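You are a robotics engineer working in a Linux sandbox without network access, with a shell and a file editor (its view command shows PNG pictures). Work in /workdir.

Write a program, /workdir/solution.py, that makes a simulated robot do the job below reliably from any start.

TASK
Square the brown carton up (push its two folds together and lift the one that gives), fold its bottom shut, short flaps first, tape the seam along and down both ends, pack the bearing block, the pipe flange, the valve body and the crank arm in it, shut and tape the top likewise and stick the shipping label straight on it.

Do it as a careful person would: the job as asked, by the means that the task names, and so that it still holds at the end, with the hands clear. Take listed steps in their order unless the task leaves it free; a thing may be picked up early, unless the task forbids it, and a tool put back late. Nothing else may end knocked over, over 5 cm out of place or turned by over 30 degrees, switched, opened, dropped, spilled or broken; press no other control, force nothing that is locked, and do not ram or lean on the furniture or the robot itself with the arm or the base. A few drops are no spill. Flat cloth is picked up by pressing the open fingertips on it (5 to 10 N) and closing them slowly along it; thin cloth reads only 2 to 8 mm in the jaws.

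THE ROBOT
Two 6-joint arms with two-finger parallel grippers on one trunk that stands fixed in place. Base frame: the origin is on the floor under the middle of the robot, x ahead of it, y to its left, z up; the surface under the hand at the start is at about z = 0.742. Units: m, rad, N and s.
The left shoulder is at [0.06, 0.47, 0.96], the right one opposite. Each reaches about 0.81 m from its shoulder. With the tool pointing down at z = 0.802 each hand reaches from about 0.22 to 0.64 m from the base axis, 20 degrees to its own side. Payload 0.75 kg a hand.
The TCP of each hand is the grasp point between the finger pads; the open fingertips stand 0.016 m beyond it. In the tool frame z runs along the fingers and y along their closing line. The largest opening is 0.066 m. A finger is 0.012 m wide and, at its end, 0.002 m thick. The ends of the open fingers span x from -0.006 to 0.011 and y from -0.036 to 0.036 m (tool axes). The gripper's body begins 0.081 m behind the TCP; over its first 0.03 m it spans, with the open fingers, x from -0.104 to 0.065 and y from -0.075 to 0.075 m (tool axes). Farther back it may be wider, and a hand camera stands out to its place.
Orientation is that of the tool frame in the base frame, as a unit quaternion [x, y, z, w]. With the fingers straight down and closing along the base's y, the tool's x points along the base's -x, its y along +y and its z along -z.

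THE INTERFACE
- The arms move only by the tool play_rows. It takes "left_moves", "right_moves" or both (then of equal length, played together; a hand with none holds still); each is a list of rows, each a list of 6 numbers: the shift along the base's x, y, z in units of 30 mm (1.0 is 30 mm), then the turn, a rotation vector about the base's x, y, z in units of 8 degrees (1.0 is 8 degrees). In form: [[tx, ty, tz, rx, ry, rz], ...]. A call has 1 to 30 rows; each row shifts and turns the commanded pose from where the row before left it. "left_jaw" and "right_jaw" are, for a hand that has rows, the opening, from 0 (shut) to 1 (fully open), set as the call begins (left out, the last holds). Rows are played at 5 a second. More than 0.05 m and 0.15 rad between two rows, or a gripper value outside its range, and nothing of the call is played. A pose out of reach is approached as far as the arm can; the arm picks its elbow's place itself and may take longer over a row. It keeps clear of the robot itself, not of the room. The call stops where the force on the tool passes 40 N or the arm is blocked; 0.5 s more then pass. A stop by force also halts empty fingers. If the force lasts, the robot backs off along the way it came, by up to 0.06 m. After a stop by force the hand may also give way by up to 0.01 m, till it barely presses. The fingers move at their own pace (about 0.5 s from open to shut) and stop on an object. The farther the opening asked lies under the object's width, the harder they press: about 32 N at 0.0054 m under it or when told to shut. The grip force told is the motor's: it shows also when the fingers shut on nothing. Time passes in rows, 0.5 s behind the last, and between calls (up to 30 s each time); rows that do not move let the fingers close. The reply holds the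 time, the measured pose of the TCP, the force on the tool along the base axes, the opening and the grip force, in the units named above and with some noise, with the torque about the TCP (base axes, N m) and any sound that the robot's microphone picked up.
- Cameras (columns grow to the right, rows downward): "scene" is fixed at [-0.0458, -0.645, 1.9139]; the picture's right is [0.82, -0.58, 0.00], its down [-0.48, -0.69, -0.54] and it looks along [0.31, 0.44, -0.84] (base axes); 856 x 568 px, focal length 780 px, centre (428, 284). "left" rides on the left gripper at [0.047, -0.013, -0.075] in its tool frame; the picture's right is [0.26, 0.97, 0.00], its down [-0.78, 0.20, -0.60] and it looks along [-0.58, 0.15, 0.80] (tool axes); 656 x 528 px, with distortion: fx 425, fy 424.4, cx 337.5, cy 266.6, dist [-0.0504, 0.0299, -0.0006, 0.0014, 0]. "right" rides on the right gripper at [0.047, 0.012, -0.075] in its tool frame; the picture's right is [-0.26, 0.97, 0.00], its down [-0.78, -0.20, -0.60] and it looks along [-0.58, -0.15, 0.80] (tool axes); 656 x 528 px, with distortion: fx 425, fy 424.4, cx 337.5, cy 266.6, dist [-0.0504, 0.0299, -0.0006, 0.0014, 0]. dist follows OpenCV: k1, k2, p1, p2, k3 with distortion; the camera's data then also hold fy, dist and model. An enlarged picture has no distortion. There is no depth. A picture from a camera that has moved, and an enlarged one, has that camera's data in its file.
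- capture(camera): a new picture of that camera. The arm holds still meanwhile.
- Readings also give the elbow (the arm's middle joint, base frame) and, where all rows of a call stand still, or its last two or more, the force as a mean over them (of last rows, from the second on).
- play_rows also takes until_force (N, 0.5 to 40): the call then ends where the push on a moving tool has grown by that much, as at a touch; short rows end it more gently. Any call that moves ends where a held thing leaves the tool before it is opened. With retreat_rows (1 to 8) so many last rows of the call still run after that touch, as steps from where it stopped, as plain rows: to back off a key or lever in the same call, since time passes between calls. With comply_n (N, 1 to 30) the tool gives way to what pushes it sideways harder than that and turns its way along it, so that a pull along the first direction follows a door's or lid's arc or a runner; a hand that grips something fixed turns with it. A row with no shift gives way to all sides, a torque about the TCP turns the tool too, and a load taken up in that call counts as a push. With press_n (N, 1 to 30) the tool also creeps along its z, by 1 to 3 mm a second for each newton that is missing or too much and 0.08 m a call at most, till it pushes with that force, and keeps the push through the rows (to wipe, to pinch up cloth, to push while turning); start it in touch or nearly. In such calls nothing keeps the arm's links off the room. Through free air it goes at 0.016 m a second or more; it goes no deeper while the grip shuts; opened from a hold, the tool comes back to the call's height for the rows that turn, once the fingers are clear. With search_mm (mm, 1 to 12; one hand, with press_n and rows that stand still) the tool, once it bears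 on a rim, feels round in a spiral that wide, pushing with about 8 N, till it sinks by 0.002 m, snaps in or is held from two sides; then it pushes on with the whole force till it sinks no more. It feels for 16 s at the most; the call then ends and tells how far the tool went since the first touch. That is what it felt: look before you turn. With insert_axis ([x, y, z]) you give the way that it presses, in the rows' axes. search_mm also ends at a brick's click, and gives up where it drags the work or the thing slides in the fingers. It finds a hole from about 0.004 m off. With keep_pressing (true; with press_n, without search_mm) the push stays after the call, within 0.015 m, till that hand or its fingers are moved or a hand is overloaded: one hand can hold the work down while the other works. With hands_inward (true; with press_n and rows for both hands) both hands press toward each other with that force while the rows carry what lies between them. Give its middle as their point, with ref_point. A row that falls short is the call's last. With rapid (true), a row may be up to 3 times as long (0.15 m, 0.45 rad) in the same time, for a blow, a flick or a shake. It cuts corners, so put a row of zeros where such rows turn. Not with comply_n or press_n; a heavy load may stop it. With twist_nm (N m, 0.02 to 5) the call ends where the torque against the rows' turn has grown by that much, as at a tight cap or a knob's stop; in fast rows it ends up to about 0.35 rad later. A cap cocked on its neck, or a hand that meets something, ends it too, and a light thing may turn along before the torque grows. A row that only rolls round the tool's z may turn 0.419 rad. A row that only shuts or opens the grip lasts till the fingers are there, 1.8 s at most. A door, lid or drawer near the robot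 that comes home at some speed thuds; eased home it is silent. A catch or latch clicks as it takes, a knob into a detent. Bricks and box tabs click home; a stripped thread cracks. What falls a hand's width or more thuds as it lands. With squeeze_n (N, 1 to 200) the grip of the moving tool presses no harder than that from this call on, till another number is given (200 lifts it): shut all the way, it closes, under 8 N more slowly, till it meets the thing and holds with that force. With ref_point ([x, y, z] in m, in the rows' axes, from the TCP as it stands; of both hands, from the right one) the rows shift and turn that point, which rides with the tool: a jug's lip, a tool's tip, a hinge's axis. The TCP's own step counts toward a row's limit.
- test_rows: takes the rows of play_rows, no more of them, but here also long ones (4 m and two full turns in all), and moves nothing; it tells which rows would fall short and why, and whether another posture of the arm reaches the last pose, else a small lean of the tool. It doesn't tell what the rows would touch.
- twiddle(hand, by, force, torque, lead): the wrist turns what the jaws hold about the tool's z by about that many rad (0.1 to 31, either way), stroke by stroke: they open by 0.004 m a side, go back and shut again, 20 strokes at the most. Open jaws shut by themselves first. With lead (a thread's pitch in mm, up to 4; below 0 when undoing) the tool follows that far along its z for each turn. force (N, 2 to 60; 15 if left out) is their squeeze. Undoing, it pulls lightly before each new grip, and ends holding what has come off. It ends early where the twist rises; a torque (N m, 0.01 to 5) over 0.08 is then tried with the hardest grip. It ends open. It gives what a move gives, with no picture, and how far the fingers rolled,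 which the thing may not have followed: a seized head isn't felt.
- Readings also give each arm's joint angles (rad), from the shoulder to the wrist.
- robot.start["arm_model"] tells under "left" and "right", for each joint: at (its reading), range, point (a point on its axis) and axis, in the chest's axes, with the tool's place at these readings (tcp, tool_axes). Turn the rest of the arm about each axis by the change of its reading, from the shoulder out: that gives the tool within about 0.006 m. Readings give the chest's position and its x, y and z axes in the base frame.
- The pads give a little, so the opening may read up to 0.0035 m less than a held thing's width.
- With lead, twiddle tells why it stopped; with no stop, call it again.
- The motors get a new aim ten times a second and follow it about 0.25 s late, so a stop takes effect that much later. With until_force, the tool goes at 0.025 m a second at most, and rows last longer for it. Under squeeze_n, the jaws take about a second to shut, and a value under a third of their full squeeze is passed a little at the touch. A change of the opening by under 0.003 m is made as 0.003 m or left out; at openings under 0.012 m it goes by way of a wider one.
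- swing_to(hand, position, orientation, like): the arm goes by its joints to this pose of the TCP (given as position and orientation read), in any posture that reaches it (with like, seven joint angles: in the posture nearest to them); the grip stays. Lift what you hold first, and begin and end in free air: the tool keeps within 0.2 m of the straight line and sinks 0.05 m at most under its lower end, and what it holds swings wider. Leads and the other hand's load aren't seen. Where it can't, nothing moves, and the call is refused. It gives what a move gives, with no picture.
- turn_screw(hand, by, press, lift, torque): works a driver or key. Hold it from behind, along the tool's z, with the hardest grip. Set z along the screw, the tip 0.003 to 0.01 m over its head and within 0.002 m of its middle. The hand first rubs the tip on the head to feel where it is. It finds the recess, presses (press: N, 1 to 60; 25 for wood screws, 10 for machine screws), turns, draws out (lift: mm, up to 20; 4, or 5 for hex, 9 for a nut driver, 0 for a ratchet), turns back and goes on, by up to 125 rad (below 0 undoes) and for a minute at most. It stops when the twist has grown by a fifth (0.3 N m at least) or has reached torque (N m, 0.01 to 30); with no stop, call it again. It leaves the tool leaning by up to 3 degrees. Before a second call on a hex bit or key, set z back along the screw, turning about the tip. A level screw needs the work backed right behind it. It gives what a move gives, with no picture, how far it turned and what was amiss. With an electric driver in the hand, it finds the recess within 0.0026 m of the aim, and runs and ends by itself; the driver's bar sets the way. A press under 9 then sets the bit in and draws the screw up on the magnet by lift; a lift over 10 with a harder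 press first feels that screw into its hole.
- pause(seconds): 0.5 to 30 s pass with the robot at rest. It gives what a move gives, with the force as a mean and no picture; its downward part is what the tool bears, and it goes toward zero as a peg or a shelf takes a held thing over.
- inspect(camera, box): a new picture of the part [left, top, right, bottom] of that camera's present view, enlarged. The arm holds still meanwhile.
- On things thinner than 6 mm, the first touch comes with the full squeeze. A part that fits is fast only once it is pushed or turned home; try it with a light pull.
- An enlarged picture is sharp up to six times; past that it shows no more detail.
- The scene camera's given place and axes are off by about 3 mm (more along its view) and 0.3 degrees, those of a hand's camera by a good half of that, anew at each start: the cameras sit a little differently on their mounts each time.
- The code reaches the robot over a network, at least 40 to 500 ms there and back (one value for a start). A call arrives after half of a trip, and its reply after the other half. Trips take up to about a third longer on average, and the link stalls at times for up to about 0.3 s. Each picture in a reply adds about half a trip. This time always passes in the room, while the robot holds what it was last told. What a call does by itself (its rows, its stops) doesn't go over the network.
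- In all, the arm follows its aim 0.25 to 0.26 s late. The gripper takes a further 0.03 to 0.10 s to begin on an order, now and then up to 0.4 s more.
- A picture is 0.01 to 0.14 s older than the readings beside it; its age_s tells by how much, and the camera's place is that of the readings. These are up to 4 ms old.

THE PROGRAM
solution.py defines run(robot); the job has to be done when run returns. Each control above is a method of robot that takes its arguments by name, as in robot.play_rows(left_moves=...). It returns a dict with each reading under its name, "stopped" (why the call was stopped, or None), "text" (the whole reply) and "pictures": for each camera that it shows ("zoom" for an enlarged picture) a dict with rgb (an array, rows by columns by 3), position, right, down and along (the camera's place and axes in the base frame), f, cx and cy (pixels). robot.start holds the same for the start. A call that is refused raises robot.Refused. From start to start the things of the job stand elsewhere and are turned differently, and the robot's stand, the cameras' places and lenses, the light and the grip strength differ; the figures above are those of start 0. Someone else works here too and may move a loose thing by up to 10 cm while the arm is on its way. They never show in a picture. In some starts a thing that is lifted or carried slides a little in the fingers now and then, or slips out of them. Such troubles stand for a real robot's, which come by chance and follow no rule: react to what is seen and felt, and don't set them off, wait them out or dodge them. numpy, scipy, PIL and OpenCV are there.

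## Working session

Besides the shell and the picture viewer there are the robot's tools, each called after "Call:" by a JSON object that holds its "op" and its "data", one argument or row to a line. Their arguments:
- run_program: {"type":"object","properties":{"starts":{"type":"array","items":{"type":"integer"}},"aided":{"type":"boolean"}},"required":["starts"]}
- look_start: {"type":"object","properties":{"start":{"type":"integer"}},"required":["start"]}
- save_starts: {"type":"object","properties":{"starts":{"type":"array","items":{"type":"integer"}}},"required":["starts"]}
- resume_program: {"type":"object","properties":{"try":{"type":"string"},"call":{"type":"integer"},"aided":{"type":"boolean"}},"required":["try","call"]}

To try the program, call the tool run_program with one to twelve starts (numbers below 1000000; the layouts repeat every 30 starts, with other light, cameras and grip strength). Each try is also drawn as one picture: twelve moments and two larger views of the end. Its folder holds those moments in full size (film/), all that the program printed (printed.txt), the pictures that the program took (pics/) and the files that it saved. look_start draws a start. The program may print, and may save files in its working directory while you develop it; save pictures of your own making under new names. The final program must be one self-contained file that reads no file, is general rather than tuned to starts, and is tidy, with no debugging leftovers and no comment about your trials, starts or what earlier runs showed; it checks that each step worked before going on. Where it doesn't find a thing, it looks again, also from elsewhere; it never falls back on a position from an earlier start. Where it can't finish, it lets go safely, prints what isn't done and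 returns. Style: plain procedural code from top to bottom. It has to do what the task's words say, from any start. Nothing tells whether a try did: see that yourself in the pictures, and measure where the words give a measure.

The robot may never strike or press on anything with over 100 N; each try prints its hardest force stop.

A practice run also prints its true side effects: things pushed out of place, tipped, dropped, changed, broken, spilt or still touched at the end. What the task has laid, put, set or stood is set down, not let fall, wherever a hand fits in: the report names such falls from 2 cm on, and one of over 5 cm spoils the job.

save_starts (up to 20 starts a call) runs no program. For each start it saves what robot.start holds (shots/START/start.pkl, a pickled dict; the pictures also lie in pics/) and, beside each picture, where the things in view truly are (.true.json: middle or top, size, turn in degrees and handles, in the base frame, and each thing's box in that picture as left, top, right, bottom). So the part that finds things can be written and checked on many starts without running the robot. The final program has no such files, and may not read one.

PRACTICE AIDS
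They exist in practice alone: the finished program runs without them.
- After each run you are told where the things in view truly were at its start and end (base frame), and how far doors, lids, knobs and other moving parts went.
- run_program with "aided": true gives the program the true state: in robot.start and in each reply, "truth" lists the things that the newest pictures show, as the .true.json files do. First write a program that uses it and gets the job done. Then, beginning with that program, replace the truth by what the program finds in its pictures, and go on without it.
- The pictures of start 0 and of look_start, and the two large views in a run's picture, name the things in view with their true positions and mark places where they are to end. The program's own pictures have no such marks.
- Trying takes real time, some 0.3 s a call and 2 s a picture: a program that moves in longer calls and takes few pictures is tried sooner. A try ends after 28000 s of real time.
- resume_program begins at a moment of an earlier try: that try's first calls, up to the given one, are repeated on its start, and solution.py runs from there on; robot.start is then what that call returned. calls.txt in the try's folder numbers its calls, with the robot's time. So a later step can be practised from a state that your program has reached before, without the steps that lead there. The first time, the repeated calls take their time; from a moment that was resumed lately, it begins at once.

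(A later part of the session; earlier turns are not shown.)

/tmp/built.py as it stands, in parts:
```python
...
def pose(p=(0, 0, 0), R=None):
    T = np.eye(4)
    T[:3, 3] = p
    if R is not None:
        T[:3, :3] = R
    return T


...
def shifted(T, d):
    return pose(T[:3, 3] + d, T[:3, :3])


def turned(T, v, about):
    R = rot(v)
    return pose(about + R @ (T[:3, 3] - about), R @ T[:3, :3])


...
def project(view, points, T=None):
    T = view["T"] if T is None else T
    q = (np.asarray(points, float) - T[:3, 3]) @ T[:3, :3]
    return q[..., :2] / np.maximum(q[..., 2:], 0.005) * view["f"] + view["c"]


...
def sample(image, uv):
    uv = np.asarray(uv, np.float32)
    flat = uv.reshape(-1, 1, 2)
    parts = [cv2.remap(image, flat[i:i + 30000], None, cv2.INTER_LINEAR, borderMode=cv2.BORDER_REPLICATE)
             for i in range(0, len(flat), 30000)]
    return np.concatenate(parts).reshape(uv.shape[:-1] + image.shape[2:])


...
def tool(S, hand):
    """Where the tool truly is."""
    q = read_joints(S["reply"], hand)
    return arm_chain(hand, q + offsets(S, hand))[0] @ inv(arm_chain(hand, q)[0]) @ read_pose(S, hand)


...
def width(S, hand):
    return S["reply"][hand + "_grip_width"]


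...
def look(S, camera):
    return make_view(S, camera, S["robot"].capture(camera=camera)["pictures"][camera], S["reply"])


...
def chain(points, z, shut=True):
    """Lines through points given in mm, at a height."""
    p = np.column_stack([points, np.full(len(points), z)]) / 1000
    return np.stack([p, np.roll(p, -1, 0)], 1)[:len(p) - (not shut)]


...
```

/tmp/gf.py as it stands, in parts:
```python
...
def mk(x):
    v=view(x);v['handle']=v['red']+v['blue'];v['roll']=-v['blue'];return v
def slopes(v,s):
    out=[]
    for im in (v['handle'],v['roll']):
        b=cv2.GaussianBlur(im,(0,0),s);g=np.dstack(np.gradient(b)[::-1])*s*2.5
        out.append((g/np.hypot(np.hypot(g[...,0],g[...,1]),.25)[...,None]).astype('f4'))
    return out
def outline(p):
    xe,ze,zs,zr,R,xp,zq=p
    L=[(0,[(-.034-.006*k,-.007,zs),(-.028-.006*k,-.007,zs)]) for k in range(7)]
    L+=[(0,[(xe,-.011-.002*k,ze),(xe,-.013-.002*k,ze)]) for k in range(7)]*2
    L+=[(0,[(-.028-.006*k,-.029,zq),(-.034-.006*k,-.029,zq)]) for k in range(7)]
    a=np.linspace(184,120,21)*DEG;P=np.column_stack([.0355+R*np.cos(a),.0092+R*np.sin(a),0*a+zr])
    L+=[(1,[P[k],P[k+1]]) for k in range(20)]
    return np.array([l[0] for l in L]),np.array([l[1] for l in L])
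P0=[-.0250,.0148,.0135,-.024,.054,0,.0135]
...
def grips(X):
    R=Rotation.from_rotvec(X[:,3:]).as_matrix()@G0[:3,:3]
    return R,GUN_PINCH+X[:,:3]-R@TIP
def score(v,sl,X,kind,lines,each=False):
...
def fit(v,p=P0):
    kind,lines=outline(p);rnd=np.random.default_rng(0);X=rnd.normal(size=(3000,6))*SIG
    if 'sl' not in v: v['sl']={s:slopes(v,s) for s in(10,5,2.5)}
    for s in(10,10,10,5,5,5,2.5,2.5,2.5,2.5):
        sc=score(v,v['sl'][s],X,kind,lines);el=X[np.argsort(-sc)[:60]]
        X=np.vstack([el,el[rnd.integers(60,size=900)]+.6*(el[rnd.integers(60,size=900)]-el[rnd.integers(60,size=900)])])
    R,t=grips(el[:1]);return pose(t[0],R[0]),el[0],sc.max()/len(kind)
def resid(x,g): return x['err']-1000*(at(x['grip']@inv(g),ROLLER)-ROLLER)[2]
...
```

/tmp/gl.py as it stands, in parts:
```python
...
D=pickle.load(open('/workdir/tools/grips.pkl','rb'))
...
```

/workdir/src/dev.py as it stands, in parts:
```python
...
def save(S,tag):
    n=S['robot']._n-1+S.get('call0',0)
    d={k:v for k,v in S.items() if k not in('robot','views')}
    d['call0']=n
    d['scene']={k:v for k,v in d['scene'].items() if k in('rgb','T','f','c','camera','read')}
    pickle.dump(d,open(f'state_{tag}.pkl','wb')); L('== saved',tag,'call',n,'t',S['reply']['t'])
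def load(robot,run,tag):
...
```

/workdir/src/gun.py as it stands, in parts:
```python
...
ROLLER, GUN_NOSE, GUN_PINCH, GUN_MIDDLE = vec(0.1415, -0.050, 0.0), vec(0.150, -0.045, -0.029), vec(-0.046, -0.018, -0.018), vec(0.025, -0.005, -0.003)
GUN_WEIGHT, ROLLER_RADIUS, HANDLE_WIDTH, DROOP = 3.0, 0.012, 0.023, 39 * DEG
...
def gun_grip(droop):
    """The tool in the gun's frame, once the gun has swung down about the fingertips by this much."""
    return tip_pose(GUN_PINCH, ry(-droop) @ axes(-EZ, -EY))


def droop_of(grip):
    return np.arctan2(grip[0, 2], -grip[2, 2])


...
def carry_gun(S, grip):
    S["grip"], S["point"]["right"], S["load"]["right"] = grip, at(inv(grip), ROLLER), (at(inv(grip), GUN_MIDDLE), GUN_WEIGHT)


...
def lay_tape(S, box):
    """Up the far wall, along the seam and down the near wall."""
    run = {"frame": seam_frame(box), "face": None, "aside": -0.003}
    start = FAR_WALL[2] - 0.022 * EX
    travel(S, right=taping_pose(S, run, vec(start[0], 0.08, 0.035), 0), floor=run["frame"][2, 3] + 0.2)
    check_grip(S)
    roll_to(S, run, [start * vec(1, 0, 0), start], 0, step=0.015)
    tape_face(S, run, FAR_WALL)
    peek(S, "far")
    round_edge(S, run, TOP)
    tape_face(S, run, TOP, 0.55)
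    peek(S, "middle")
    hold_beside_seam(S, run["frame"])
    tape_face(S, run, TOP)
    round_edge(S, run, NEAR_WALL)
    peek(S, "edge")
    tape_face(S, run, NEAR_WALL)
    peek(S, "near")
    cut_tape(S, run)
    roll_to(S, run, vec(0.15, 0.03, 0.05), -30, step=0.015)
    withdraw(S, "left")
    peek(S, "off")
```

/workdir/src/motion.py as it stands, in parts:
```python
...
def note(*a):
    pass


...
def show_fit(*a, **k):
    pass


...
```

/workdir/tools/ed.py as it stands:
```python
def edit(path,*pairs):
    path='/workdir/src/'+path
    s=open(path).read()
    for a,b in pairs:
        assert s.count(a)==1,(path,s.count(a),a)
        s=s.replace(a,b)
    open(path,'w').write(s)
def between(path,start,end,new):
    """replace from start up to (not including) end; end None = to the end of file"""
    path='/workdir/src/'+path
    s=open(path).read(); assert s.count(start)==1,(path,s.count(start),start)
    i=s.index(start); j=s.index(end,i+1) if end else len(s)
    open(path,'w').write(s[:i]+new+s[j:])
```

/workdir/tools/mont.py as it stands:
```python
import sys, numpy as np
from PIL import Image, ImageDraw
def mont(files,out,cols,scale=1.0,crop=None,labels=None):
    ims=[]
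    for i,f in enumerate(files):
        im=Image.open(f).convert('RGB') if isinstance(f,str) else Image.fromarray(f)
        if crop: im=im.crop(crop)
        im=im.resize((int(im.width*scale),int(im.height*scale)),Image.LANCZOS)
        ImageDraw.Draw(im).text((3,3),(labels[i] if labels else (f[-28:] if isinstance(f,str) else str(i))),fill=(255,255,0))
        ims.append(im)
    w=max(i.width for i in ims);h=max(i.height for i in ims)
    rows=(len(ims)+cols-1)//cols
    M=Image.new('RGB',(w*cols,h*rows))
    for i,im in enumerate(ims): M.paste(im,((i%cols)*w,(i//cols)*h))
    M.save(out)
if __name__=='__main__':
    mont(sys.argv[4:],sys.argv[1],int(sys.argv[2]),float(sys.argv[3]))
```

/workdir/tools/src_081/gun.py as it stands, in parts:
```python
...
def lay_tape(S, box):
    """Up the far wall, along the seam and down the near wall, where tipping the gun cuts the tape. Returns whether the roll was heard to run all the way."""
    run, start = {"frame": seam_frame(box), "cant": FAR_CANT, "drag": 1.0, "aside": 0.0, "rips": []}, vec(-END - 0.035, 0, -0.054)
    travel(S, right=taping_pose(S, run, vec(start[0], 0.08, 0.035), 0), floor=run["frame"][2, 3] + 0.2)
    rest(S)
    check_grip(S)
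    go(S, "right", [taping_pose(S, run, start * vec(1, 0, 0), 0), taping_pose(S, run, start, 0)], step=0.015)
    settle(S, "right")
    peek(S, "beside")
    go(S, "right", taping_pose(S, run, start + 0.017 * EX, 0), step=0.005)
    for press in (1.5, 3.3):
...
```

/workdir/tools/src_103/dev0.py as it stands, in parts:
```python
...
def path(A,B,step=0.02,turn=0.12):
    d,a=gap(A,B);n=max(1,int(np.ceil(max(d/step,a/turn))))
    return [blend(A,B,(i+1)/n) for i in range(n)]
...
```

View /tmp/o.png

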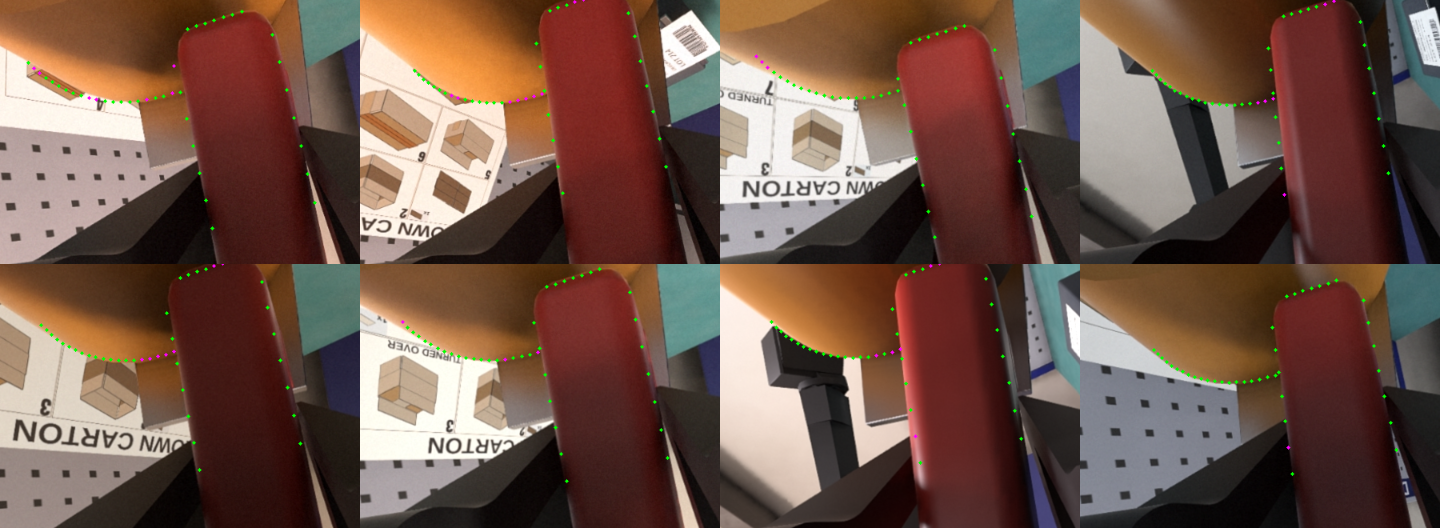

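```bash
cd /workdir; cat > /tmp/g2.py <<'EOF'
import sys; sys.path[:0]=['/tmp']
from gl import *
r=np.load('/tmp/r.npy')
for row in r:
    x=D[int(row[-1])];print(x['run'][5:],x['lean'],'old %.0f new %.0f droop %.0f sc %.2f'%tuple(row[:4]),np.round(row[4:9],1))
EOF
python3 /tmp/g2.py | awk '{print}' | head -110 | cut -c1-100
```

```text
102_start45 L0 old 6 new 0 droop 35 sc 0.78 [ 0.2  0.1  1.7 -0.3 -1.1]
102_start45 L0 old 7 new 5 droop 36 sc 0.74 [ 0.1  0.2  2.4  0.  -0.7]
102_start45 L-3 old 4 new 5 droop 37 sc 0.80 [-1.7 -0.2  1.7 -0.8 -1.3]
102_start45 L-77 old 5 new 9 droop 39 sc 0.75 [-1.7 -0.1  2.1  0.1 -0.7]
102_start45 L0 old 7 new -3 droop 36 sc 0.77 [-3.1 -0.5  1.8 -0.5 -1. ]
102_start45 L0 old 9 new -1 droop 37 sc 0.67 [-3.4 -0.4  2.6 -0.1 -0.7]
102_start45 L-3 old 1 new -1 droop 40 sc 0.66 [-4.9 -0.   1.3 -0.5 -1.4]
102_start45 L-77 old 0 new 5 droop 41 sc 0.60 [-4.  -0.5  0.6 -0.1  0.2]
102_start54 L0 old 1 new -5 droop 39 sc 0.67 [-0.5 -0.6  2.9 -2.  -2.3]
102_start54 L0 old 1 new -0 droop 40 sc 0.78 [-0.3  0.3  3.4 -0.5 -0.9]
102_start54 L-3 old 3 new -6 droop 40 sc 0.64 [-2.2  0.2  4.  -0.6 -1. ]
102_start54 L-77 old 0 new 6 droop 44 sc 0.71 [-2.3 -0.7  4.1 -1.1 -0.1]
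102_start54 L0 old 6 new 4 droop 41 sc 0.78 [ 0.8  0.1  3.6 -0.8 -0.9]
102_start54 L0 old 6 new 5 droop 41 sc 0.70 [ 0.7  0.1  4.2 -0.2 -0.6]
102_start54 L0 old 6 new -5 droop 43 sc 0.70 [-0.5  0.6  2.8 -0.5 -0.8]
102_start54 L-3 old 5 new -7 droop 47 sc 0.63 [-2.8  0.7  2.9 -0.  -1.5]
102_start54 L-7 old 5 new -10 droop 46 sc 0.60 [-3.7  0.2  3.8 -0.5 -1.6]
102_start54 L-7 old 7 new -7 droop 47 sc 0.60 [-3.6  0.3  3.7 -0.5 -1.9]
102_start54 L-77 old 1 new 3 droop 51 sc 0.62 [-3.5 -0.1  3.4  0.1 -0. ]
103_start62 L0 old -18 new -3 droop 34 sc 0.71 [ 0.4 -0.6  1.5  0.1 -0.9]
103_start62 L0 old -17 new 2 droop 36 sc 0.69 [ 0.4 -0.4  2.3  0.5 -0.3]
103_start62 L0 old -17 new 6 droop 37 sc 0.68 [-1.2 -0.7  3.   0.3 -0.7]
103_start62 L0 old -17 new 0 droop 36 sc 0.72 [-3.4 -0.7  2.8  0.2 -1.5]
103_start62 L-3 old -12 new -5 droop 35 sc 0.75 [-3.9 -0.8  0.2 -0.4 -0.7]
103_start62 L-77 old -7 new 11 droop 39 sc 0.68 [-5.7 -1.8  3.3  0.1 -0.3]
103_start62 L-76 old -7 new 7 droop 38 sc 0.68 [-5.2 -1.8  2.6 -0.3  0.6]
103_start62 L0 old -5 new -5 droop 34 sc 0.73 [-0.3 -0.5  1.5  0.2 -0.6]
103_start62 L0 old 1 new -3 droop 35 sc 0.67 [-0.4 -0.6  2.  -0.2 -0.5]
103_start62 L-3 old 3 new -6 droop 36 sc 0.75 [-2.1 -0.4  0.5  0.4 -0.8]
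103_start62 L-77 old -1 new 14 droop 41 sc 0.69 [-2.1 -1.8  1.8 -0.5  1. ]
103_start64 L0 old 2 new 1 droop 50 sc 0.80 [ 0.9  0.2  3.  -0.3 -0. ]
103_start64 L0 old 7 new 2 droop 49 sc 0.76 [-1.   0.   4.7  0.1 -1.1]
103_start64 L-3 old 4 new 0 droop 49 sc 0.72 [-2.1 -0.1  4.3 -0.2 -1. ]
103_start64 L-77 old 4 new 2 droop 50 sc 0.71 [-1.3  0.1  3.1  0.1 -0.1]
103_start64 L-76 old 4 new 3 droop 50 sc 0.71 [-1.3  0.4  3.1  0.8  0.5]
103_start64 L-76 old 6 new 3 droop 49 sc 0.68 [-1.5  0.1  3.6  0.2  1. ]
103_start64 L-76 old 5 new -2 droop 49 sc 0.71 [-0.9  0.   3.   0.1  1.6]
103_start81 L0 old 8 new -1 droop 36 sc 0.72 [-1.4  0.5  0.8 -0.8 -0.9]
103_start81 L0 old 8 new 6 droop 38 sc 0.65 [-1.9 -0.2  2.6 -0.1 -0.2]
103_start81 L-3 old 4 new 4 droop 39 sc 0.76 [-3.6  0.2  1.7 -0.9 -1.4]
103_start81 L-77 old 4 new 15 droop 42 sc 0.76 [-3.9 -0.5  2.6 -0.5  0. ]
103_start81 L0 old 1 new 1 droop 39 sc 0.71 [-2.2 -0.3  2.1 -0.5 -0.6]
103_start81 L0 old 6 new 7 droop 40 sc 0.71 [-2.2 -0.   2.6  0.  -0.6]
103_start81 L0 old 2 new -0 droop 42 sc 0.72 [-4.7  0.2  1.8 -0.2 -1.5]
103_start81 L-3 old 2 new -8 droop 42 sc 0.63 [-7.5  0.1  1.9  0.2 -1.8]
103_start81 L-77 old 4 new 4 droop 45 sc 0.63 [-6.2 -0.8  0.6 -0.7  0.2]
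103_start81 L-74 old 7 new -11 droop 39 sc 0.62 [-9.8 -0.2  4.5  0.3 -1.9]
103_start81 L-74 old 6 new -12 droop 40 sc 0.61 [-9.8 -0.1  4.7  0.6 -0.8]
103_start82 L0 old 1 new -9 droop 40 sc 0.64 [-1.5 -0.  -0.4  0.6  0.1]
103_start82 L0 old 7 new -1 droop 41 sc 0.62 [-3.5 -1.1  2.3  0.4 -0.4]
103_start82 L-3 old 3 new -8 droop 41 sc 0.61 [-4.5 -0.5  1.8  0.5 -1.4]
103_start82 L-77 old 4 new 17 droop 49 sc 0.55 [-6.3 -1.   1.5 -0.  -0.9]
103_start82 L-76 old 4 new 14 droop 48 sc 0.55 [-7.4 -0.8  1.9  0.2 -0.5]
103_start82 L0 old -1 new -4 droop 39 sc 0.75 [-2.  -1.   3.6  0.4 -0.9]
103_start82 L0 old 2 new -3 droop 39 sc 0.67 [-1.6 -0.8  3.   0.4 -0.6]
103_start82 L-3 old 0 new -9 droop 40 sc 0.65 [-3.6 -0.8  2.8  0.7 -1.7]
103_start82 L-77 old 2 new 7 droop 44 sc 0.61 [-2.4 -1.1  2.   0.5  0.5]
105_start63 L0 old -28 new -4 droop 46 sc 0.74 [ 1.8  0.  -2.5  0.2 -0.6]
105_start63 L0 old -23 new -1 droop 46 sc 0.68 [ 2.1  0.  -2.5 -0.2 -0.1]
105_start63 L0 old -1 new -5 droop 45 sc 0.65 [-1.5 -1.2  0.3 -0.2 -1.8]
105_start63 L-3 old 8 new -4 droop 44 sc 0.65 [-3.7 -0.8  0.1  0.9 -2.1]
105_start63 L-77 old 27 new -1 droop 44 sc 0.64 [-6.4 -1.   2.3  0.5 -2.6]
105_start63 L-77 old 37 new -1 droop 43 sc 0.64 [-6.1 -0.6  2.1  0.8 -0.9]
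105_start63 L-73 old 41 new -4 droop 33 sc 0.66 [-6.8  0.4  3.4 -1.1  2.2]
105_start63 L-73 old 52 new -0 droop 30 sc 0.63 [-7.4  1.3  3.9 -1.7  3.1]
105_start63 L-73 old 55 new -5 droop 23 sc 0.56 [-7.4  2.8  1.5 -2.8  3.1]
105_start63 L0 old -10 new -1 droop 47 sc 0.74 [ 1.5  0.1  1.2 -0.  -0.4]
105_start63 L0 old 6 new 2 droop 48 sc 0.72 [-0.1 -0.3  3.1  0.7 -0.7]
105_start63 L-3 old 9 new -3 droop 47 sc 0.75 [-2.1 -0.6  2.4  0.4 -1.9]
105_start63 L-77 old 30 new -0 droop 46 sc 0.76 [-4.  -0.2  4.   0.6 -2.7]
105_start63 L-77 old 24 new -2 droop 45 sc 0.77 [-4.  -0.1  4.3  0.6 -1.2]
105_start64 L0 old 0 new -3 droop 50 sc 0.77 [ 1.9  0.3  4.6  0.  -0.6]
105_start64 L0 old 3 new -6 droop 49 sc 0.71 [ 2.   0.5  4.4  0.5 -0.7]
105_start64 L-3 old 3 new -2 droop 51 sc 0.75 [ 0.6  0.1  4.7  0.  -0.7]
105_start64 L-77 old -5 new -3 droop 52 sc 0.73 [ 0.  -0.2  4.9  0.  -0.1]
105_start64 L0 old 0 new -1 droop 49 sc 0.77 [-1.   0.   4.2  0.2 -1. ]
105_start64 L0 old 3 new 0 droop 49 sc 0.76 [-1.2 -0.   4.3  0.1 -1. ]
105_start64 L-3 old 2 new -6 droop 47 sc 0.67 [-2.7 -0.3  4.5  0.3 -1.8]
105_start64 L-77 old 1 new -5 droop 47 sc 0.70 [-3.3 -0.4  4.3 -0.4 -1.8]
105_start65 L0 old 3 new 7 droop 36 sc 0.75 [-2.1  0.3  2.3 -1.1 -0.1]
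105_start65 L0 old 3 new 7 droop 36 sc 0.74 [-2.3  0.3  2.8 -1.  -0.2]
105_start65 L-3 old 1 new -0 droop 36 sc 0.69 [-4.   0.2  2.6 -1.  -1.2]
105_start65 L-77 old -9 new 12 droop 40 sc 0.63 [-4.5 -0.2  3.3 -0.9 -0. ]
105_start65 L0 old 6 new 6 droop 37 sc 0.76 [-1.6  0.3  2.2 -0.7 -0.5]
105_start65 L0 old 6 new 5 droop 36 sc 0.70 [-2.1  0.4  3.  -0.4 -0.7]
105_start65 L-3 old 3 new -6 droop 37 sc 0.67 [-4.1  0.8  1.7  0.1 -1.4]
105_start65 L-77 old 0 new 10 droop 42 sc 0.62 [-3.6 -0.2  1.8 -0.8  0.2]
105_start87 L0 old 8 new -2 droop 33 sc 0.69 [-4.5 -0.9  1.6  0.1 -1. ]
105_start87 L0 old 6 new -3 droop 34 sc 0.68 [-3.6 -0.8  0.6 -0.4 -0.2]
105_start87 L-3 old 2 new -9 droop 33 sc 0.65 [-6.5 -1.5  2.7 -0.5 -1.7]
105_start87 L-77 old -12 new 15 droop 38 sc 0.67 [-6.4 -1.7  2.8 -0.1 -0.2]
105_start87 L-72 old -9 new -9 droop 32 sc 0.64 [-6.3 -0.9  0.7  1.2 -0.5]
105_start87 L-72 old -9 new -3 droop 33 sc 0.64 [-7.  -1.3  2.7  0.4  0.2]
105_start87 L-72 old -7 new 0 droop 33 sc 0.64 [-7.4 -1.6  3.8 -0.3  0.8]
105_start87 L-72 old 7 new 2 droop 34 sc 0.65 [-6.7 -1.3  3.4 -0.3  2.2]
105_start87 L-72 old 6 new -9 droop 30 sc 0.62 [-7.2 -0.8  2.9  0.2  1.8]
105_start87 L0 old 11 new 1 droop 33 sc 0.66 [-1.2 -1.   5.   0.3 -1.7]
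105_start87 L0 old 6 new 41 droop 46 sc 0.64 [ 4.7 -0.3  2.5 -0.  -5.7]
105_start87 L-3 old -1 new 3 droop 37 sc 0.70 [-2.4 -0.8  3.8  0.2 -1.3]
105_start87 L-77 old -8 new -5 droop 34 sc 0.69 [-2.1 -1.6  1.2  0.3 -1.1]
105_start89 L0 old 9 new 4 droop 35 sc 0.75 [-0.3  0.8  4.2 -0.7 -1.3]
105_start89 L0 old 8 new 13 droop 37 sc 0.68 [-0.2  0.9  5.2 -0.6 -0.3]
105_start89 L-3 old 6 new 10 droop 38 sc 0.74 [-1.8  0.3  4.3 -1.3 -1.4]
105_start89 L-77 old -18 new 6 droop 40 sc 0.74 [-1.5  0.6  4.1 -0.3 -0.6]
105_start89 L-74 old -20 new -0 droop 38 sc 0.73 [-2.5 -0.1  5.1 -1.4  0.4]
105_start89 L-74 old -16 new -1 droop 37 sc 0.72 [-1.9  0.3  4.3 -1.3  1.6]
```

```bash
cd /workdir; cat > /tmp/g3.py <<'EOF'
import sys; sys.path[:0]=['/tmp']
from gf import *
import pickle
# measure edge offsets at the fitted pose, with several definitions, and store them as image points
out=[]
for k,x in enumerate(D):
    if x['err'] is None: continue
    v=mk(x);g,z,sc=fit(v)
    out.append((k,g,z))
pickle.dump(out,open('/tmp/fits.pkl','wb'))
ims=[]
for k,g,z in [out[i] for i in (49,50,51,52,96,97)]:
    v=mk(D[k]);s,m=score(v,{0:0} and slopes(v,2.5),z[None],*outline(P0),True);im=v['rgb'][...,::-1].copy()
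    im=cv2.resize(im[:230,:400],None,fx=1.3,fy=1.3)
    for a,b in zip(s[0],m[0]): cv2.circle(im,tuple((b*1.3).astype(int).tolist()),1,(0,255,0) if a>.4 else (255,0,255),-1)
    ims.append(im)
cv2.imwrite('/tmp/o.png',np.vstack([np.hstack(ims[i:i+3]) for i in(0,3)]))
EOF
python3 /tmp/g3.py
```

```text
(no output)
```

View /tmp/o.png

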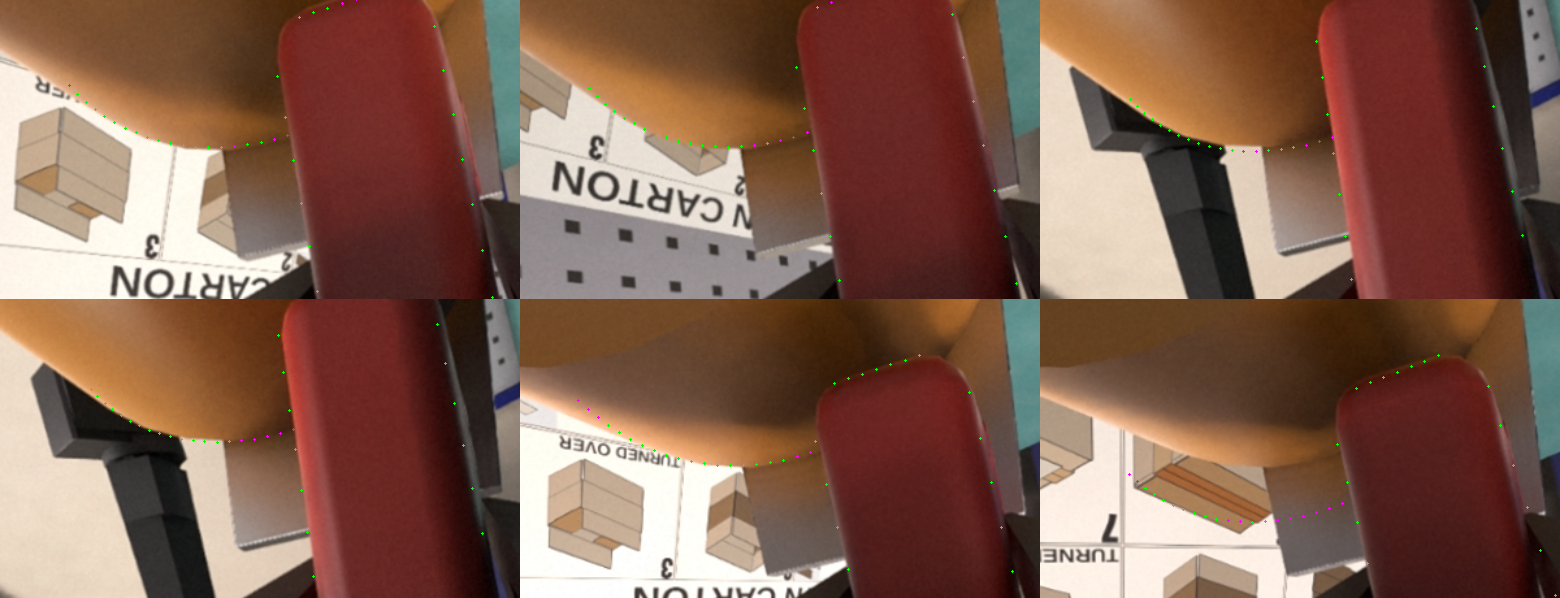

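```bash
cd /workdir; cat > /tmp/g4.py <<'EOF'
import sys; sys.path[:0]=['/tmp']
from gf import *
import gf,pickle
from scipy.optimize import least_squares
from scipy.sparse import lil_matrix
NAMES='xe ze yl zl yr zr rc R zroll cx cy px py'.split()
Q0=vec(-25,14.8,-7,13.5,-29,13.5,5,54,-24,35.5,9.2,-38.5,22.5)
def outline2(q):
    xe,ze,yl,zl,yr,zr,rc,R,zroll,cx,cy,px,py=q
    P=[(x,yl,zl) for x in np.linspace(-70,xe-rc,8)]+[(xe-rc+rc*np.sin(a),yl-rc+rc*np.cos(a),zl+(ze-zl)*a/1.57) for a in np.arange(1,6)*np.pi/10]
    P+=[(xe,y,ze) for y in np.linspace(yl-rc,yr+rc,8)[1:]]+[(xe-rc+rc*np.cos(a),yr+rc-rc*np.sin(a),ze+(zr-ze)*a/1.57) for a in np.arange(1,6)*np.pi/10]+[(x,yr,zr) for x in np.linspace(xe-rc,-70,8)[1:]]
    L=[(0,[a,b]) for a,b in zip(P,P[1:])]
    a=np.linspace(178,126,19)*DEG;P=np.column_stack([cx+R*np.cos(a),cy+R*np.sin(a),0*a+zroll])
    L+=[(1,[P[k],P[k+1]]) for k in range(18)]
    return np.array([l[0] for l in L]),np.array([l[1] for l in L])/1000
def pts(v,X,lines):
    R,t=grips(X[None]);uv=project(v,(lines.reshape(-1,3)-t[0])@R[0]).reshape(-1,2,2);d=uv[:,1]-uv[:,0];d/=np.linalg.norm(d,axis=1,keepdims=True)
    return uv.mean(1),np.stack([-d[:,1],d[:,0]],-1)
if __name__=='__main__':
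    F=pickle.load(open('/tmp/fits.pkl','rb'));F=[f for f in F if abs(resid(D[f[0]],f[1]))<25]
    X=np.array([f[2] for f in F]);q=Q0.copy()
    for it in range(3):
        kind,lines=outline2(q);M=[]
        for (k,_,_),z in zip(F,X):
            v=mk(D[k]);m,n=pts(v,z,lines);st=np.arange(-9,9.01,.5)
            sl=slopes(v,2.5);P=m[:,None]+st[None,:,None]*n[:,None]
            raw=[np.dstack(np.gradient(cv2.GaussianBlur(v[c],(0,0),2.0))[::-1]) for c in('handle','roll')]
            g=np.sum(np.where(kind[:,None,None]==0,sample(raw[0],P),sample(raw[1],P))*n[:,None],2);b=g.argmax(1);e=P[np.arange(len(m)),b]
            ok=(g.max(1)>.025)&(b>0)&(b<len(st)-1)&(e.min(1)>5)&(e[:,1]<520)
            M.append(({c:v[c] for c in('T','f','c')},e,ok))
        nr=len(kind)+7
        def fun(p):
            qq=p[:len(q)];ln=outline2(qq)[1];out=[]
            for (k,_,_),(v,e,ok),z in zip(F,M,p[len(q):].reshape(-1,6)*SIG):
                m,n=pts(v,z,ln);R,t=grips(z[None]);r=np.sum((e-m)*n,1)*ok/1.2
                out+=[r/np.sqrt(1+r*r/4)**.5/(1+r*r/4)**.2,z/SIG,[resid(D[k],pose(t[0],R[0]))/2.5]]
            return np.concatenate(out+[(qq-Q0)/2])
        p=np.concatenate([q,(X/SIG).ravel()]);sp=lil_matrix((nr*len(F)+len(q),len(p)));sp[:,:len(q)]=1
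        for i in range(len(F)): sp[nr*i:nr*i+nr,len(q)+6*i:len(q)+6*i+6]=1
        s=least_squares(fun,p,jac_sparsity=sp,max_nfev=25,x_scale='jac');q=s.x[:len(q)];X=s.x[len(q):].reshape(-1,6)*SIG
        r=s.fun[:-len(q)].reshape(-1,nr)
        print(dict(zip(NAMES,q.round(1))),r[:,:-7].std(),r[:,-1].std()*2.5)
    np.set_printoptions(precision=1,suppress=True,linewidth=170)
    print(r[:,:-7].mean(0));print(r[:,:-7].std(0));print((r[:,:-7]!=0).mean(0));print(X.mean(0)*vec(1e3,1e3,1e3,57,57,57),X.std(0)*vec(1e3,1e3,1e3,57,57,57))
    np.save('/tmp/q.npy',q)
EOF
time python3 /tmp/g4.py
```

```text
{'xe': np.float64(-25.2), 'ze': np.float64(16.8), 'yl': np.float64(-7.8), 'zl': np.float64(14.8), 'yr': np.float64(-28.3), 'zr': np.float64(13.3), 'rc': np.float64(4.6), 'R': np.float64(56.5), 'zroll': np.float64(-21.8), 'cx': np.float64(37.6), 'cy': np.float64(6.3), 'px': np.float64(-38.5), 'py': np.float64(22.5)} 0.7736266304223256 1.870715485031897
{'xe': np.float64(-25.0), 'ze': np.float64(16.4), 'yl': np.float64(-8.1), 'zl': np.float64(15.7), 'yr': np.float64(-28.3), 'zr': np.float64(13.2), 'rc': np.float64(4.7), 'R': np.float64(58.0), 'zroll': np.float64(-21.3), 'cx': np.float64(38.5), 'cy': np.float64(5.8), 'px': np.float64(-38.5), 'py': np.float64(22.5)} 0.77341406906785 1.794688750041101
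{'xe': np.float64(-25.1), 'ze': np.float64(16.4), 'yl': np.float64(-8.1), 'zl': np.float64(15.9), 'yr': np.float64(-28.3), 'zr': np.float64(13.2), 'rc': np.float64(4.7), 'R': np.float64(58.4), 'zroll': np.float64(-21.2), 'cx': np.float64(38.7), 'cy': np.float64(5.7), 'px': np.float64(-38.5), 'py': np.float64(22.5)} 0.7715125730697355 1.8938671328689016
[ 0.1 -0.4  0.4  0.4  0.1 -0.2 -0.4 -0.1  0.4 -0.2 -0.1  0.1 -0.2 -0.4 -0.3 -0.   0.2  0.3  0.4  0.3 -0.3 -0.   0.2 -0.1 -0.3 -0.6 -0.4 -0.4 -0.4 -0.1  0.2 -0.  -0.1
 -0.2 -0.2  0.2  0.3 -0.1 -0.4 -0.1 -0.1 -0.2  0.   0.3  0.3  0.3 -0.1 -0.5 -0.9]
[1.  1.3 1.2 0.7 0.7 0.5 0.4 0.4 0.5 0.5 0.4 0.4 0.4 0.4 0.3 0.4 0.4 0.4 0.6 0.5 0.4 0.7 0.6 0.6 0.7 1.1 1.2 1.1 1.  0.8 1.  0.5 0.7 0.6 0.5 0.6 0.6 0.7 0.7 0.7 0.7 0.7
 0.8 0.8 0.7 0.6 0.8 0.9 1. ]
[0.8 0.8 1.  1.  1.  1.  1.  1.  1.  1.  1.  1.  0.9 0.8 0.8 0.8 0.7 0.6 0.5 0.5 0.5 0.8 0.8 1.  1.  1.  1.  1.  1.  1.  1.  0.3 0.5 0.6 0.5 0.9 1.  1.  1.  1.  1.  0.9
 0.9 0.9 0.9 0.9 0.9 0.9 0.9]
[-0.7  0.   0.8 -0.8 -1.7  0.1] [2.4 0.8 1.6 1.2 5.9 1.3]
real	0m20.113s
user	0m20.264s
sys	0m0.618s
```

```bash
cd /workdir; python3 - <<'EOF'
import sys; sys.path[:0]=['tools']
from ed import *
between('gun.py','GUN_HANDLE = np.array(','def gun_grip(','''# What the hand's camera sees of the held gun: the end of the handle and the rim of the roll.
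GUN_LINES = {"handle": np.vstack([chain([(x, -28.3) for x in range(-66, -30, 6)] + [*arc(-29.8, -23.6, 4.7, -90, -45)], 13.2, False),
                                  chain([*arc(-29.8, -23.6, 4.7, -30, 0), *((-25.1, y) for y in range(-22, -13, 2)), *arc(-29.8, -12.8, 4.7, 0, 90),
                                         *((x, -8.1) for x in range(-36, -68, -6))], 16.1, False)]),
             "roll": chain(np.vstack([arc(38.7, 5.7, 58.4, a, a + 6)[:2] for a in range(124, 172, 6)]), -21.2, False)}
GRIP_SPREAD = vec(0.004, 0.0012, 0.0025, 0.025, 0.12, 0.03)


''')
between('gun.py','def fit_grip(','def carry_gun(','''def slopes(image, blur):
    """The direction in which an image rises, at full length where it rises clearly."""
    slope = np.dstack(np.gradient(cv2.GaussianBlur(image, (0, 0), blur))[::-1]) * blur
    return (slope / np.hypot(np.linalg.norm(slope, axis=2), 0.14)[..., None]).astype(np.float32)


def fit_grip(S, guess):
    """The tool in the gun's frame as the hand's camera shows it, or None where the gun isn't in the jaws."""
    if not 0.016 < width(S, "right") < 0.032:
        return None
    view, random = look(S, "right"), np.random.default_rng(0)
    images, camera = {"handle": view["red"] + view["blue"], "roll": -view["blue"]}, inv(tool(S, "right")) @ view["T"]

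    def agreement(X, rising):
        turns = Rotation.from_rotvec(X[:, 3:]).as_matrix() @ guess[:3, :3]
        scores = []
        for name, lines in GUN_LINES.items():
            uv = project(view, (lines.reshape(-1, 3) - at(guess, TIP) - X[:, None, :3]) @ turns + TIP, camera)
            middle, along = (uv[:, ::2] + uv[:, 1::2]) / 2, uv[:, 1::2] - uv[:, ::2]
            across = np.sum(sample(rising[name], middle) * along[..., ::-1] * (1, -1), 2) / np.linalg.norm(along, axis=2)
            scores.append(np.where(middle.min(2) > 5, across, 0.45))
        return np.hstack(scores)

    X = random.normal(size=(3000, 6)) * GRIP_SPREAD * 1.5
    for blur in (9, 5, 2.2):
        rising = {name: slopes(image, blur) for name, image in images.items()}
        for _ in range(4):
            best = X[np.argsort(0.3 * np.sum((X / GRIP_SPREAD) ** 2, 1) - agreement(X, rising).sum(1))[:60]]
            a, b, c = best[random.integers(60, size=(3, 900))]
            X = np.vstack([best, a + 0.6 * (b - c)])
    grip, score = turned(shifted(guess, X[0, :3]), X[0, 3:], at(guess, TIP) + X[0, :3]), agreement(X[:1], rising).mean()
    note("grip", X[0, :3] * 1000, X[0, 3:] / DEG, droop_of(grip) / DEG, score)
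    show_fit([view], [(name, at(tool(S, "right") @ inv(grip), lines)) for name, lines in GUN_LINES.items()])
    return grip if score > 0.35 else guess


''')
EOF
cat > /tmp/g5.py <<'EOF'
import sys; sys.path[:0]=['/tmp']
from gl import *
import gun
SC=[0]
def nt(*a): SC[0]=a[-1]
gun.note=nt;gun.width=lambda S,h:.022;gun.tool=lambda S,h:np.eye(4)
exec(sys.argv[1] if len(sys.argv)>1 else '')
res=[];prev=None;pk=None
for k,x in enumerate(D):
    v=view(x);gun.look=lambda S,h:v
    if prev is None or x['run']!=D[k-1]['run'] or (x['lean']=='L0' and D[k-1]['lean']!='L0') : prev=gun_grip(DROOP)
    g=prev=gun.fit_grip(None,prev)
    if x['err'] is None: continue
    res.append((x['err'],x['err']-1000*(at(x['grip']@inv(g),ROLLER)-ROLLER)[2],droop_of(g)/DEG,SC[0],x['lean']=='L0',x['lean'] in('L-3','L-8','L-7'),k))
r=np.array(res);np.set_printoptions(precision=1,suppress=True,linewidth=170)
print(r[:,1].mean(),r[:,1].std(),r[:,3].min(),r[:,3].mean());print(r[:,1].round().astype(int))
for m in(r[:,4]>0,r[:,5]>0,r[:,4]+r[:,5]==0): print(m.sum(),r[m,:2].mean(0),r[m,:2].std(0))
EOF
time python3 /tmp/g5.py; python3 -c "
import sys; sys.path[:0]=['src']
from gun import *
print({k:len(v) for k,v in GUN_LINES.items()})"
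```

```text
-0.063217829172544 7.995589349076453 0.5184268132429362 0.6784670859787959
[ -2   2   0  -2  -5  -8  -4   9 -10  -7  -2  11  -2  -1  -4  -1  -4  -5  -5  -3  -1   1   1  -7  -1  -2  -4  -5   1   3  -5  -1   1   7   7   9   6  -2   1  -1   1  -2
  -1   0  -4  -5  -2  -4  -5  -2  -9   4   5  -9  -6  -7   2  -5  -1  -4   0   2   4  -3  -1   5  -2   5   3  10   9  -7  -2   0   6  -7  -3  -6   5   1   0  -1   3   1
   3  -1  -1  -3  -7 -10   3   1   2   3   1   2  -2  66   5   3   4   7   6  -4  -9  -8]
45 [ 1.  -0.9] [ 9.2 10.8]
22 [ 3.  -2.1] [4.1 4.1]
39 [5.5 2. ] [17.4  4.8]
{'handle': 27, 'roll': 15}
real	0m27.629s
user	0m27.275s
sys	0m0.857s
```

```bash
cd /workdir; python3 - <<'EOF'
import sys; sys.path[:0]=['src']
from gun import *
for d in (30,39,50):
    c=at(gun_grip(d*DEG),(.047,.012,-.075))*1000;v=c[:2]-(38.7,5.7);print(c,(np.arctan2(v[1],v[0])-np.arccos(58.4/np.linalg.norm(v)))%(2*np.pi)/DEG)
EOF
cat > /tmp/e.txt <<'EOF'
def side(a,R=58.4):
    p=arc(38.7,5.7,R,a,a)[0]/1000;z=np.arange(3,-21,-3)/1000
    return np.array([[(*p,u),(*p,u-.003)] for u in z])
def rim(a0): return chain(np.vstack([arc(38.7,5.7,58.4,a,a+6)[:2] for a in range(a0,172,6)]),-21.2,False)
EOF
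for e in "gun.GUN_LINES['roll']=np.vstack([side(128),rim(130)])" "gun.GUN_LINES['roll']=np.vstack([side(128),rim(130)]);gun.GRIP_SPREAD[4]=.08" ; do python3 /tmp/g5.py "$(cat /tmp/e.txt); 
$e" 2>&1 | tail -8 & done; wait
```

```text
[-54.26090764 -30.          82.30831174] 146.9147369583921
[-69.85087924 -30.          79.78105931] 138.93984988606513
[-88.07017711 -30.          73.43358354] 132.05069326056974
-0.9356368713991485 4.723667365198449 0.5100768929940295 0.6519003269499609
[ -3  -1  -2  -2  -5  -9  -2  12  -8  -8   0   2  -2  -3  -4   2  -2  -1   3  -4  -3  -1  -4  -7  -3  -3  -7  -7   1   5   0   2   5   7   7   9   6   0  -1  -1   0  -8
  -3  -1  -3  -4  -1  -3  -5  -1  -7   7   7  -9  -6  -7   3  -4   0  -3   1   3   5  -1  -1   2  -1   1   3   9   8  -4  -3   0   3  -5   1  -4   6  -1  -1   2   4   1
   3  -3  -2  -4 -10 -11   3   2   3   3   1   3  -4 -11   1   2  -3  -1   5  -6 -10  -8]
45 [ 1.  -3.4] [9.2 3.3]
22 [ 3.  -1.3] [4.1 4. ]
39 [5.5 2.1] [17.4  4.8]
-1.1933314713127876 4.448274014887989 0.5048518411510333 0.6509016428681086
[ -2  -1  -1  -2  -6  -9  -6   8  -6  -8  -2  -1  -2  -2  -2   1  -2  -1   2  -4  -3  -1  -6  -5  -3  -4  -6  -7   0   4  -3   2   4   6   6   8   6  -2  -1  -1   1  -8
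  -2  -2  -4  -3  -2  -3  -5  -1  -6   7   6  -9  -6  -7   4  -4  -2  -4   1   3   5  -1   0   5  -3   0   3   9   8  -7  -3   0   5  -8   0  -4   5  -1  -1   0   4   2
   3  -2  -2  -3  -9  -9   2   1   1   3   1   4  -4 -11  -5   1   0  -1   4  -5  -9  -8]
45 [ 1.  -3.5] [9.2 3.2]
22 [ 3.  -1.9] [4.1 3.5]
39 [5.5 1.9] [17.4  4.3]
```

```bash
cd /workdir; python3 - <<'EOF'
s=open('/tmp/g4.py').read()
s=s.replace("a=np.linspace(178,126,19)*DEG;P=np.column_stack([cx+R*np.cos(a),cy+R*np.sin(a),0*a+zroll])","a=np.linspace(178,138,13)*DEG;P=np.column_stack([cx+R*np.cos(a),cy+R*np.sin(a),0*a+zroll]);P=np.vstack([P,P[-1]+np.arange(1,7)[:,None]*vec(0,0,3.5)])")
open('/tmp/g4.py','w').write(s)
EOF
python3 /tmp/g4.py | sed 's/np.float64//g' | tail -9
```

```text
{'xe': (-24.0), 'ze': (15.3), 'yl': (-7.7), 'zl': (14.5), 'yr': (-28.3), 'zr': (12.0), 'rc': (4.8), 'R': (53.9), 'zroll': (-22.8), 'cx': (35.8), 'cy': (8.4), 'px': (-38.5), 'py': (22.5)} 0.7408780973709592 1.8930127124352243
{'xe': (-24.0), 'ze': (15.2), 'yl': (-7.7), 'zl': (14.6), 'yr': (-28.3), 'zr': (11.9), 'rc': (4.8), 'R': (53.7), 'zroll': (-22.9), 'cx': (35.6), 'cy': (8.6), 'px': (-38.5), 'py': (22.5)} 0.7303626363288043 1.9310631232115703
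[ 0.1 -0.4  0.2  0.4  0.1 -0.1 -0.4 -0.2  0.4 -0.2 -0.2  0.2 -0.3 -0.4 -0.3 -0.1  0.3  0.3  0.4  0.4 -0.2 -0.   0.2 -0.1 -0.3 -0.6 -0.4 -0.4 -0.3 -0.1  0.2 -0.1 -0.3
 -0.3  0.2  0.4  0.1 -0.2 -0.1 -0.1 -0.3 -0.   0.  -0.1 -0.2 -0.1 -0.   0.   0. ]
[1.  1.3 1.2 0.6 0.7 0.5 0.4 0.5 0.4 0.5 0.4 0.4 0.4 0.4 0.3 0.4 0.4 0.5 0.6 0.5 0.4 0.7 0.6 0.5 0.7 1.1 1.2 1.1 1.  0.9 0.9 0.6 0.7 0.6 0.5 0.5 0.6 0.6 0.7 0.7 0.7 0.7
 0.7 0.6 0.5 0.5 0.5 0.5 0.6]
[0.8 0.8 1.  1.  1.  1.  1.  1.  1.  1.  1.  1.  0.9 0.8 0.8 0.8 0.7 0.6 0.5 0.5 0.5 0.8 0.8 1.  1.  1.  1.  1.  1.  1.  1.  0.4 0.6 0.5 0.9 1.  1.  1.  1.  1.  0.9 0.9
 0.9 0.9 0.9 0.9 0.9 0.9 0.9]
[-0.5  0.   0.9 -0.7 -1.7  0.1] [2.3 0.8 1.6 1.  5.9 1.4]
```

```bash
cd /workdir; python3 - <<'EOF'
import sys; sys.path[:0]=['tools']
from ed import *
between('gun.py','GUN_LINES = {','GRIP_SPREAD =','''GUN_LINES = {"handle": np.vstack([chain([(x, -28.3) for x in range(-65, -29, 6)] + [*arc(-28.8, -23.5, 4.8, -90, -45)], 11.9, False),
                                  chain([*arc(-28.8, -23.5, 4.8, -30, 0), *((-24, y) for y in range(-22, -13, 2)), *arc(-28.8, -12.5, 4.8, 0, 90),
                                         *((x, -7.7) for x in range(-35, -67, -6))], 14.9, False)]),
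             "roll": np.vstack([chain([(-4.3, 44.5)] * 7, np.linspace(0, -22.9, 7), False),
                                chain([arc(35.6, 8.6, 53.7, a, a)[0] for a in range(138, 172, 3)], -22.9, False)])}
''')
edit('gun.py',('0.025, 0.12, 0.03)','0.02, 0.09, 0.03)'))
EOF
for e in "pass" "gun.GRIP_SPREAD[:]=(.003,.0008,.0015,.015,.07,.025)" ; do python3 /tmp/g5.py "$e" 2>&1 | tail -8 & done; wait
```

```text
-1.5362847532471 3.872920451426729 0.5008737452538417 0.6719506219080158
[ -1   0  -1   7  -3  -5  -4   5  -5  -7  -5  -1  -2  -2  -5  -1  -4  -3  -5  -1  -2   0  -1  -3  -3  -3  -4  -4  -1   2  -7  -2   0   4   3   6   3   1  -2   0  -2  -3
  -2  -2  -6  -6  -4  -6  -5  -2  -6   2   2  -8  -2  -7   0  -5  -1  -5   0   2   6   3   1   5  -6  -1  -1   7   6 -13  -7  -2   0 -11  -3  -5   3   1  -1   2   3   3
   2  -2  -1  -1  -7 -11   2   1   1   1  -2  -1  -2  -5  -2   0   2   2   3  -6  -8  -3]
45 [ 1.  -2.9] [9.2 3.4]
22 [ 3.  -2.6] [4.1 3.1]
39 [5.5 0.7] [17.4  3.8]
-0.5438871548980042 3.7409748428845786 0.510327943564397 0.6763734748841984
[-2  0 -2  8 -2 -5 -4  7  5 -3 -5  1 -2 -2 -4 -2 -4 -2  2 -2  0  0 -2 -4 -3 -2 -4 -2 -1  1 -6 -2  0  4  4  7  4  2 -1  1  0  1 -2 -1 -5 -5 -3 -5 -4 -1 -5  3  3 -7  1 -4
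  8 -3  1 -4  0  2  6  0  3  5 -3  3  1  9  7 -9 -4 -2  2 -8 -2 -7  2  2 -1  2  2  2  1 -4 -2 -2 -7 -7  4  3  1  2  0  0 -3 -3 -1  2  2  3  3 -6 -8  3]
45 [ 1.  -1.8] [9.2 2.9]
22 [ 3.  -2.3] [4.1 2.8]
39 [5.5 1.8] [17.4  3.8]
```

```bash
cd /workdir; python3 - <<'EOF'
import sys; sys.path[:0]=['tools']
from ed import *
edit('gun.py',('vec(0.004, 0.0012, 0.0025, 0.02, 0.09, 0.03)','vec(0.003, 0.001, 0.0018, 0.015, 0.075, 0.025)'),('"aside": -0.003','"aside": 0.0'))
EOF
grep -h "still there" runs/10[0-5]*/log.txt | awk '{print $3,$(NF-2),$(NF-1)}' | sort | tr '\n' ';' ; ls runs/105_start89/f_* | tail -3; grep -n "still there\|spot" runs/105_start89/log.txt | tail -8; grep -c . runs/105_start89/log.txt; python3 tools/mont.py /tmp/o.png 3 1 $(ls runs/105_start89/f_* | tail -4 | head -3)
```

```text
bearing 0.5245 [0.0004,;bearing 0.6224 [0.0013,;bearing 0.7213 [0.0002,;bearing 0.7806 [0.001,;bearing 0.8541 [0.0009,;bearing 0.8678 [0.0021,;bearing 0.8793 [0.0009,;bearing 0.8934 [0.0006,;bearing 0.92 [0.0032,;bearing 0.9504 [0.0009,;bearing 0.9556 [0.0003,;bearing 0.9657 [0.001,;crank 0.7162 [0.0024,;crank 0.7469 [0.0013,;crank 0.7484 [0.0017,;crank 0.7562 [0.0014,;crank 0.7635 [0.0011,;crank 0.7862 [0.0017,;crank 0.8688 [0.0002,;crank 0.8867 [0.0018,;crank 0.8874 [0.0019,;crank 0.9133 [0.0011,;crank 0.9226 [0.0016,;crank 0.9353 [0.0015,;crank 0.9384 [0.0006,;crank 0.9477 [0.0009,;pipe 0.7746 [0.0006,;pipe 0.7821 [0.0008,;pipe 0.796 [0.0007,;pipe 0.8291 [0.0022,;pipe 0.8739 [0.0021,;pipe 0.8889 [0.0012,;pipe 0.8918 [0.0006,;pipe 0.8957 [0.0004,;pipe 0.8987 [0.0004,;pipe 0.906 [0.0017,;pipe 0.9106 [0.0005,;pipe 0.9485 [0.0007,;tape 0.4943 [0.0023,;tape 0.5029 [0.0017,;tape 0.5572 [0.002,;tape 0.5849 [0.0009,;tape 0.6368 [0.0016,;tape 0.6412 [0.0016,;tape 0.6824 [0.0009,;tape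 0.7143 [0.0072,;tape 0.7209 [0.0024,;tape 0.7617 [0.0084,;tape 0.7926 [0.0084,;tape 0.7955 [0.0025,;tape 0.8011 [0.0088,;tape 0.8142 [0.0089,;tape 0.8271 [0.0015,;tape 0.8389 [0.0087,;tape 0.8545 [0.003,;tape 0.8592 [0.0006,;tape 0.8606 [0.0003,;tape 0.8688 [0.0016,;tape 0.8698 [0.0015,;tape 0.8728 [0.0086,;tape 0.88 [0.0061,;tape 0.8846 [0.002,;tape 0.8938 [0.0001,;tape 0.8981 [0.0014,;tape 0.8981 [0.0017,;tape 0.9005 [0.0016,;tape 0.9317 [0.008,;tape 0.9321 [0.0085,;tape 0.9325 [0.0081,;tape 0.9325 [0.0084,;tape 0.9329 [0.008,;tape 0.9329 [0.0085,;tape 0.9329 [0.0087,;tape 0.9398 [0.0084,;valve 0.3318 [0.0008,;valve 0.3493 [0.0008,;valve 0.3819 [0.0011,;valve 0.4231 [0.0003,;valve 0.5489 [0.0017,;valve 0.6321 [0.0003,;valve 0.6429 [0.0009,;valve 0.6632 [0.0006,;valve 0.7037 [0.0004,;valve 0.7914 [0.0005,;valve 0.796 [0.0018,;valve 0.801 [0.0006,;valve 0.8031 [0.0013,;valve 0.8226 [0.0016,;valve 0.8238 [0.0014,;runs/105_start89/f_048.png
runs/105_start89/f_049.png
runs/105_start89/f_050.png
310:still there valve body 0.3318 [0.0008, 0.058]
316:spot valve body [0.3049, -0.0219, -2.0783] 0.6326 0.4493
317:spot valve body [0.3582, 0.4288, -1.7238] 0.8727 0.9159
319:still there valve body 0.3819 [0.0011, 0.0062]
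325:spot valve body [0.3049, -0.0219, -2.0783] 0.6392 0.4203
326:spot valve body [0.3582, 0.4286, -1.7238] 0.8647 0.9352
328:still there valve body 0.4231 [0.0003, 0.0031]
334:spot valve body [0.3049, -0.022, -2.0783] 0.6506 0.4493
336
```

View /tmp/o.png

```text
read_image /tmp/o.png failed: ret.returncode=1, ret.stderr=b'convert: the picture is 4782x400 pixels; each side may be at most 4096\n'
```

```bash
cd /workdir; python3 tools/mont.py /tmp/o.png 2 1 runs/105_start89/f_047.png runs/105_start89/f_048.png
```

```text
(no output)
```

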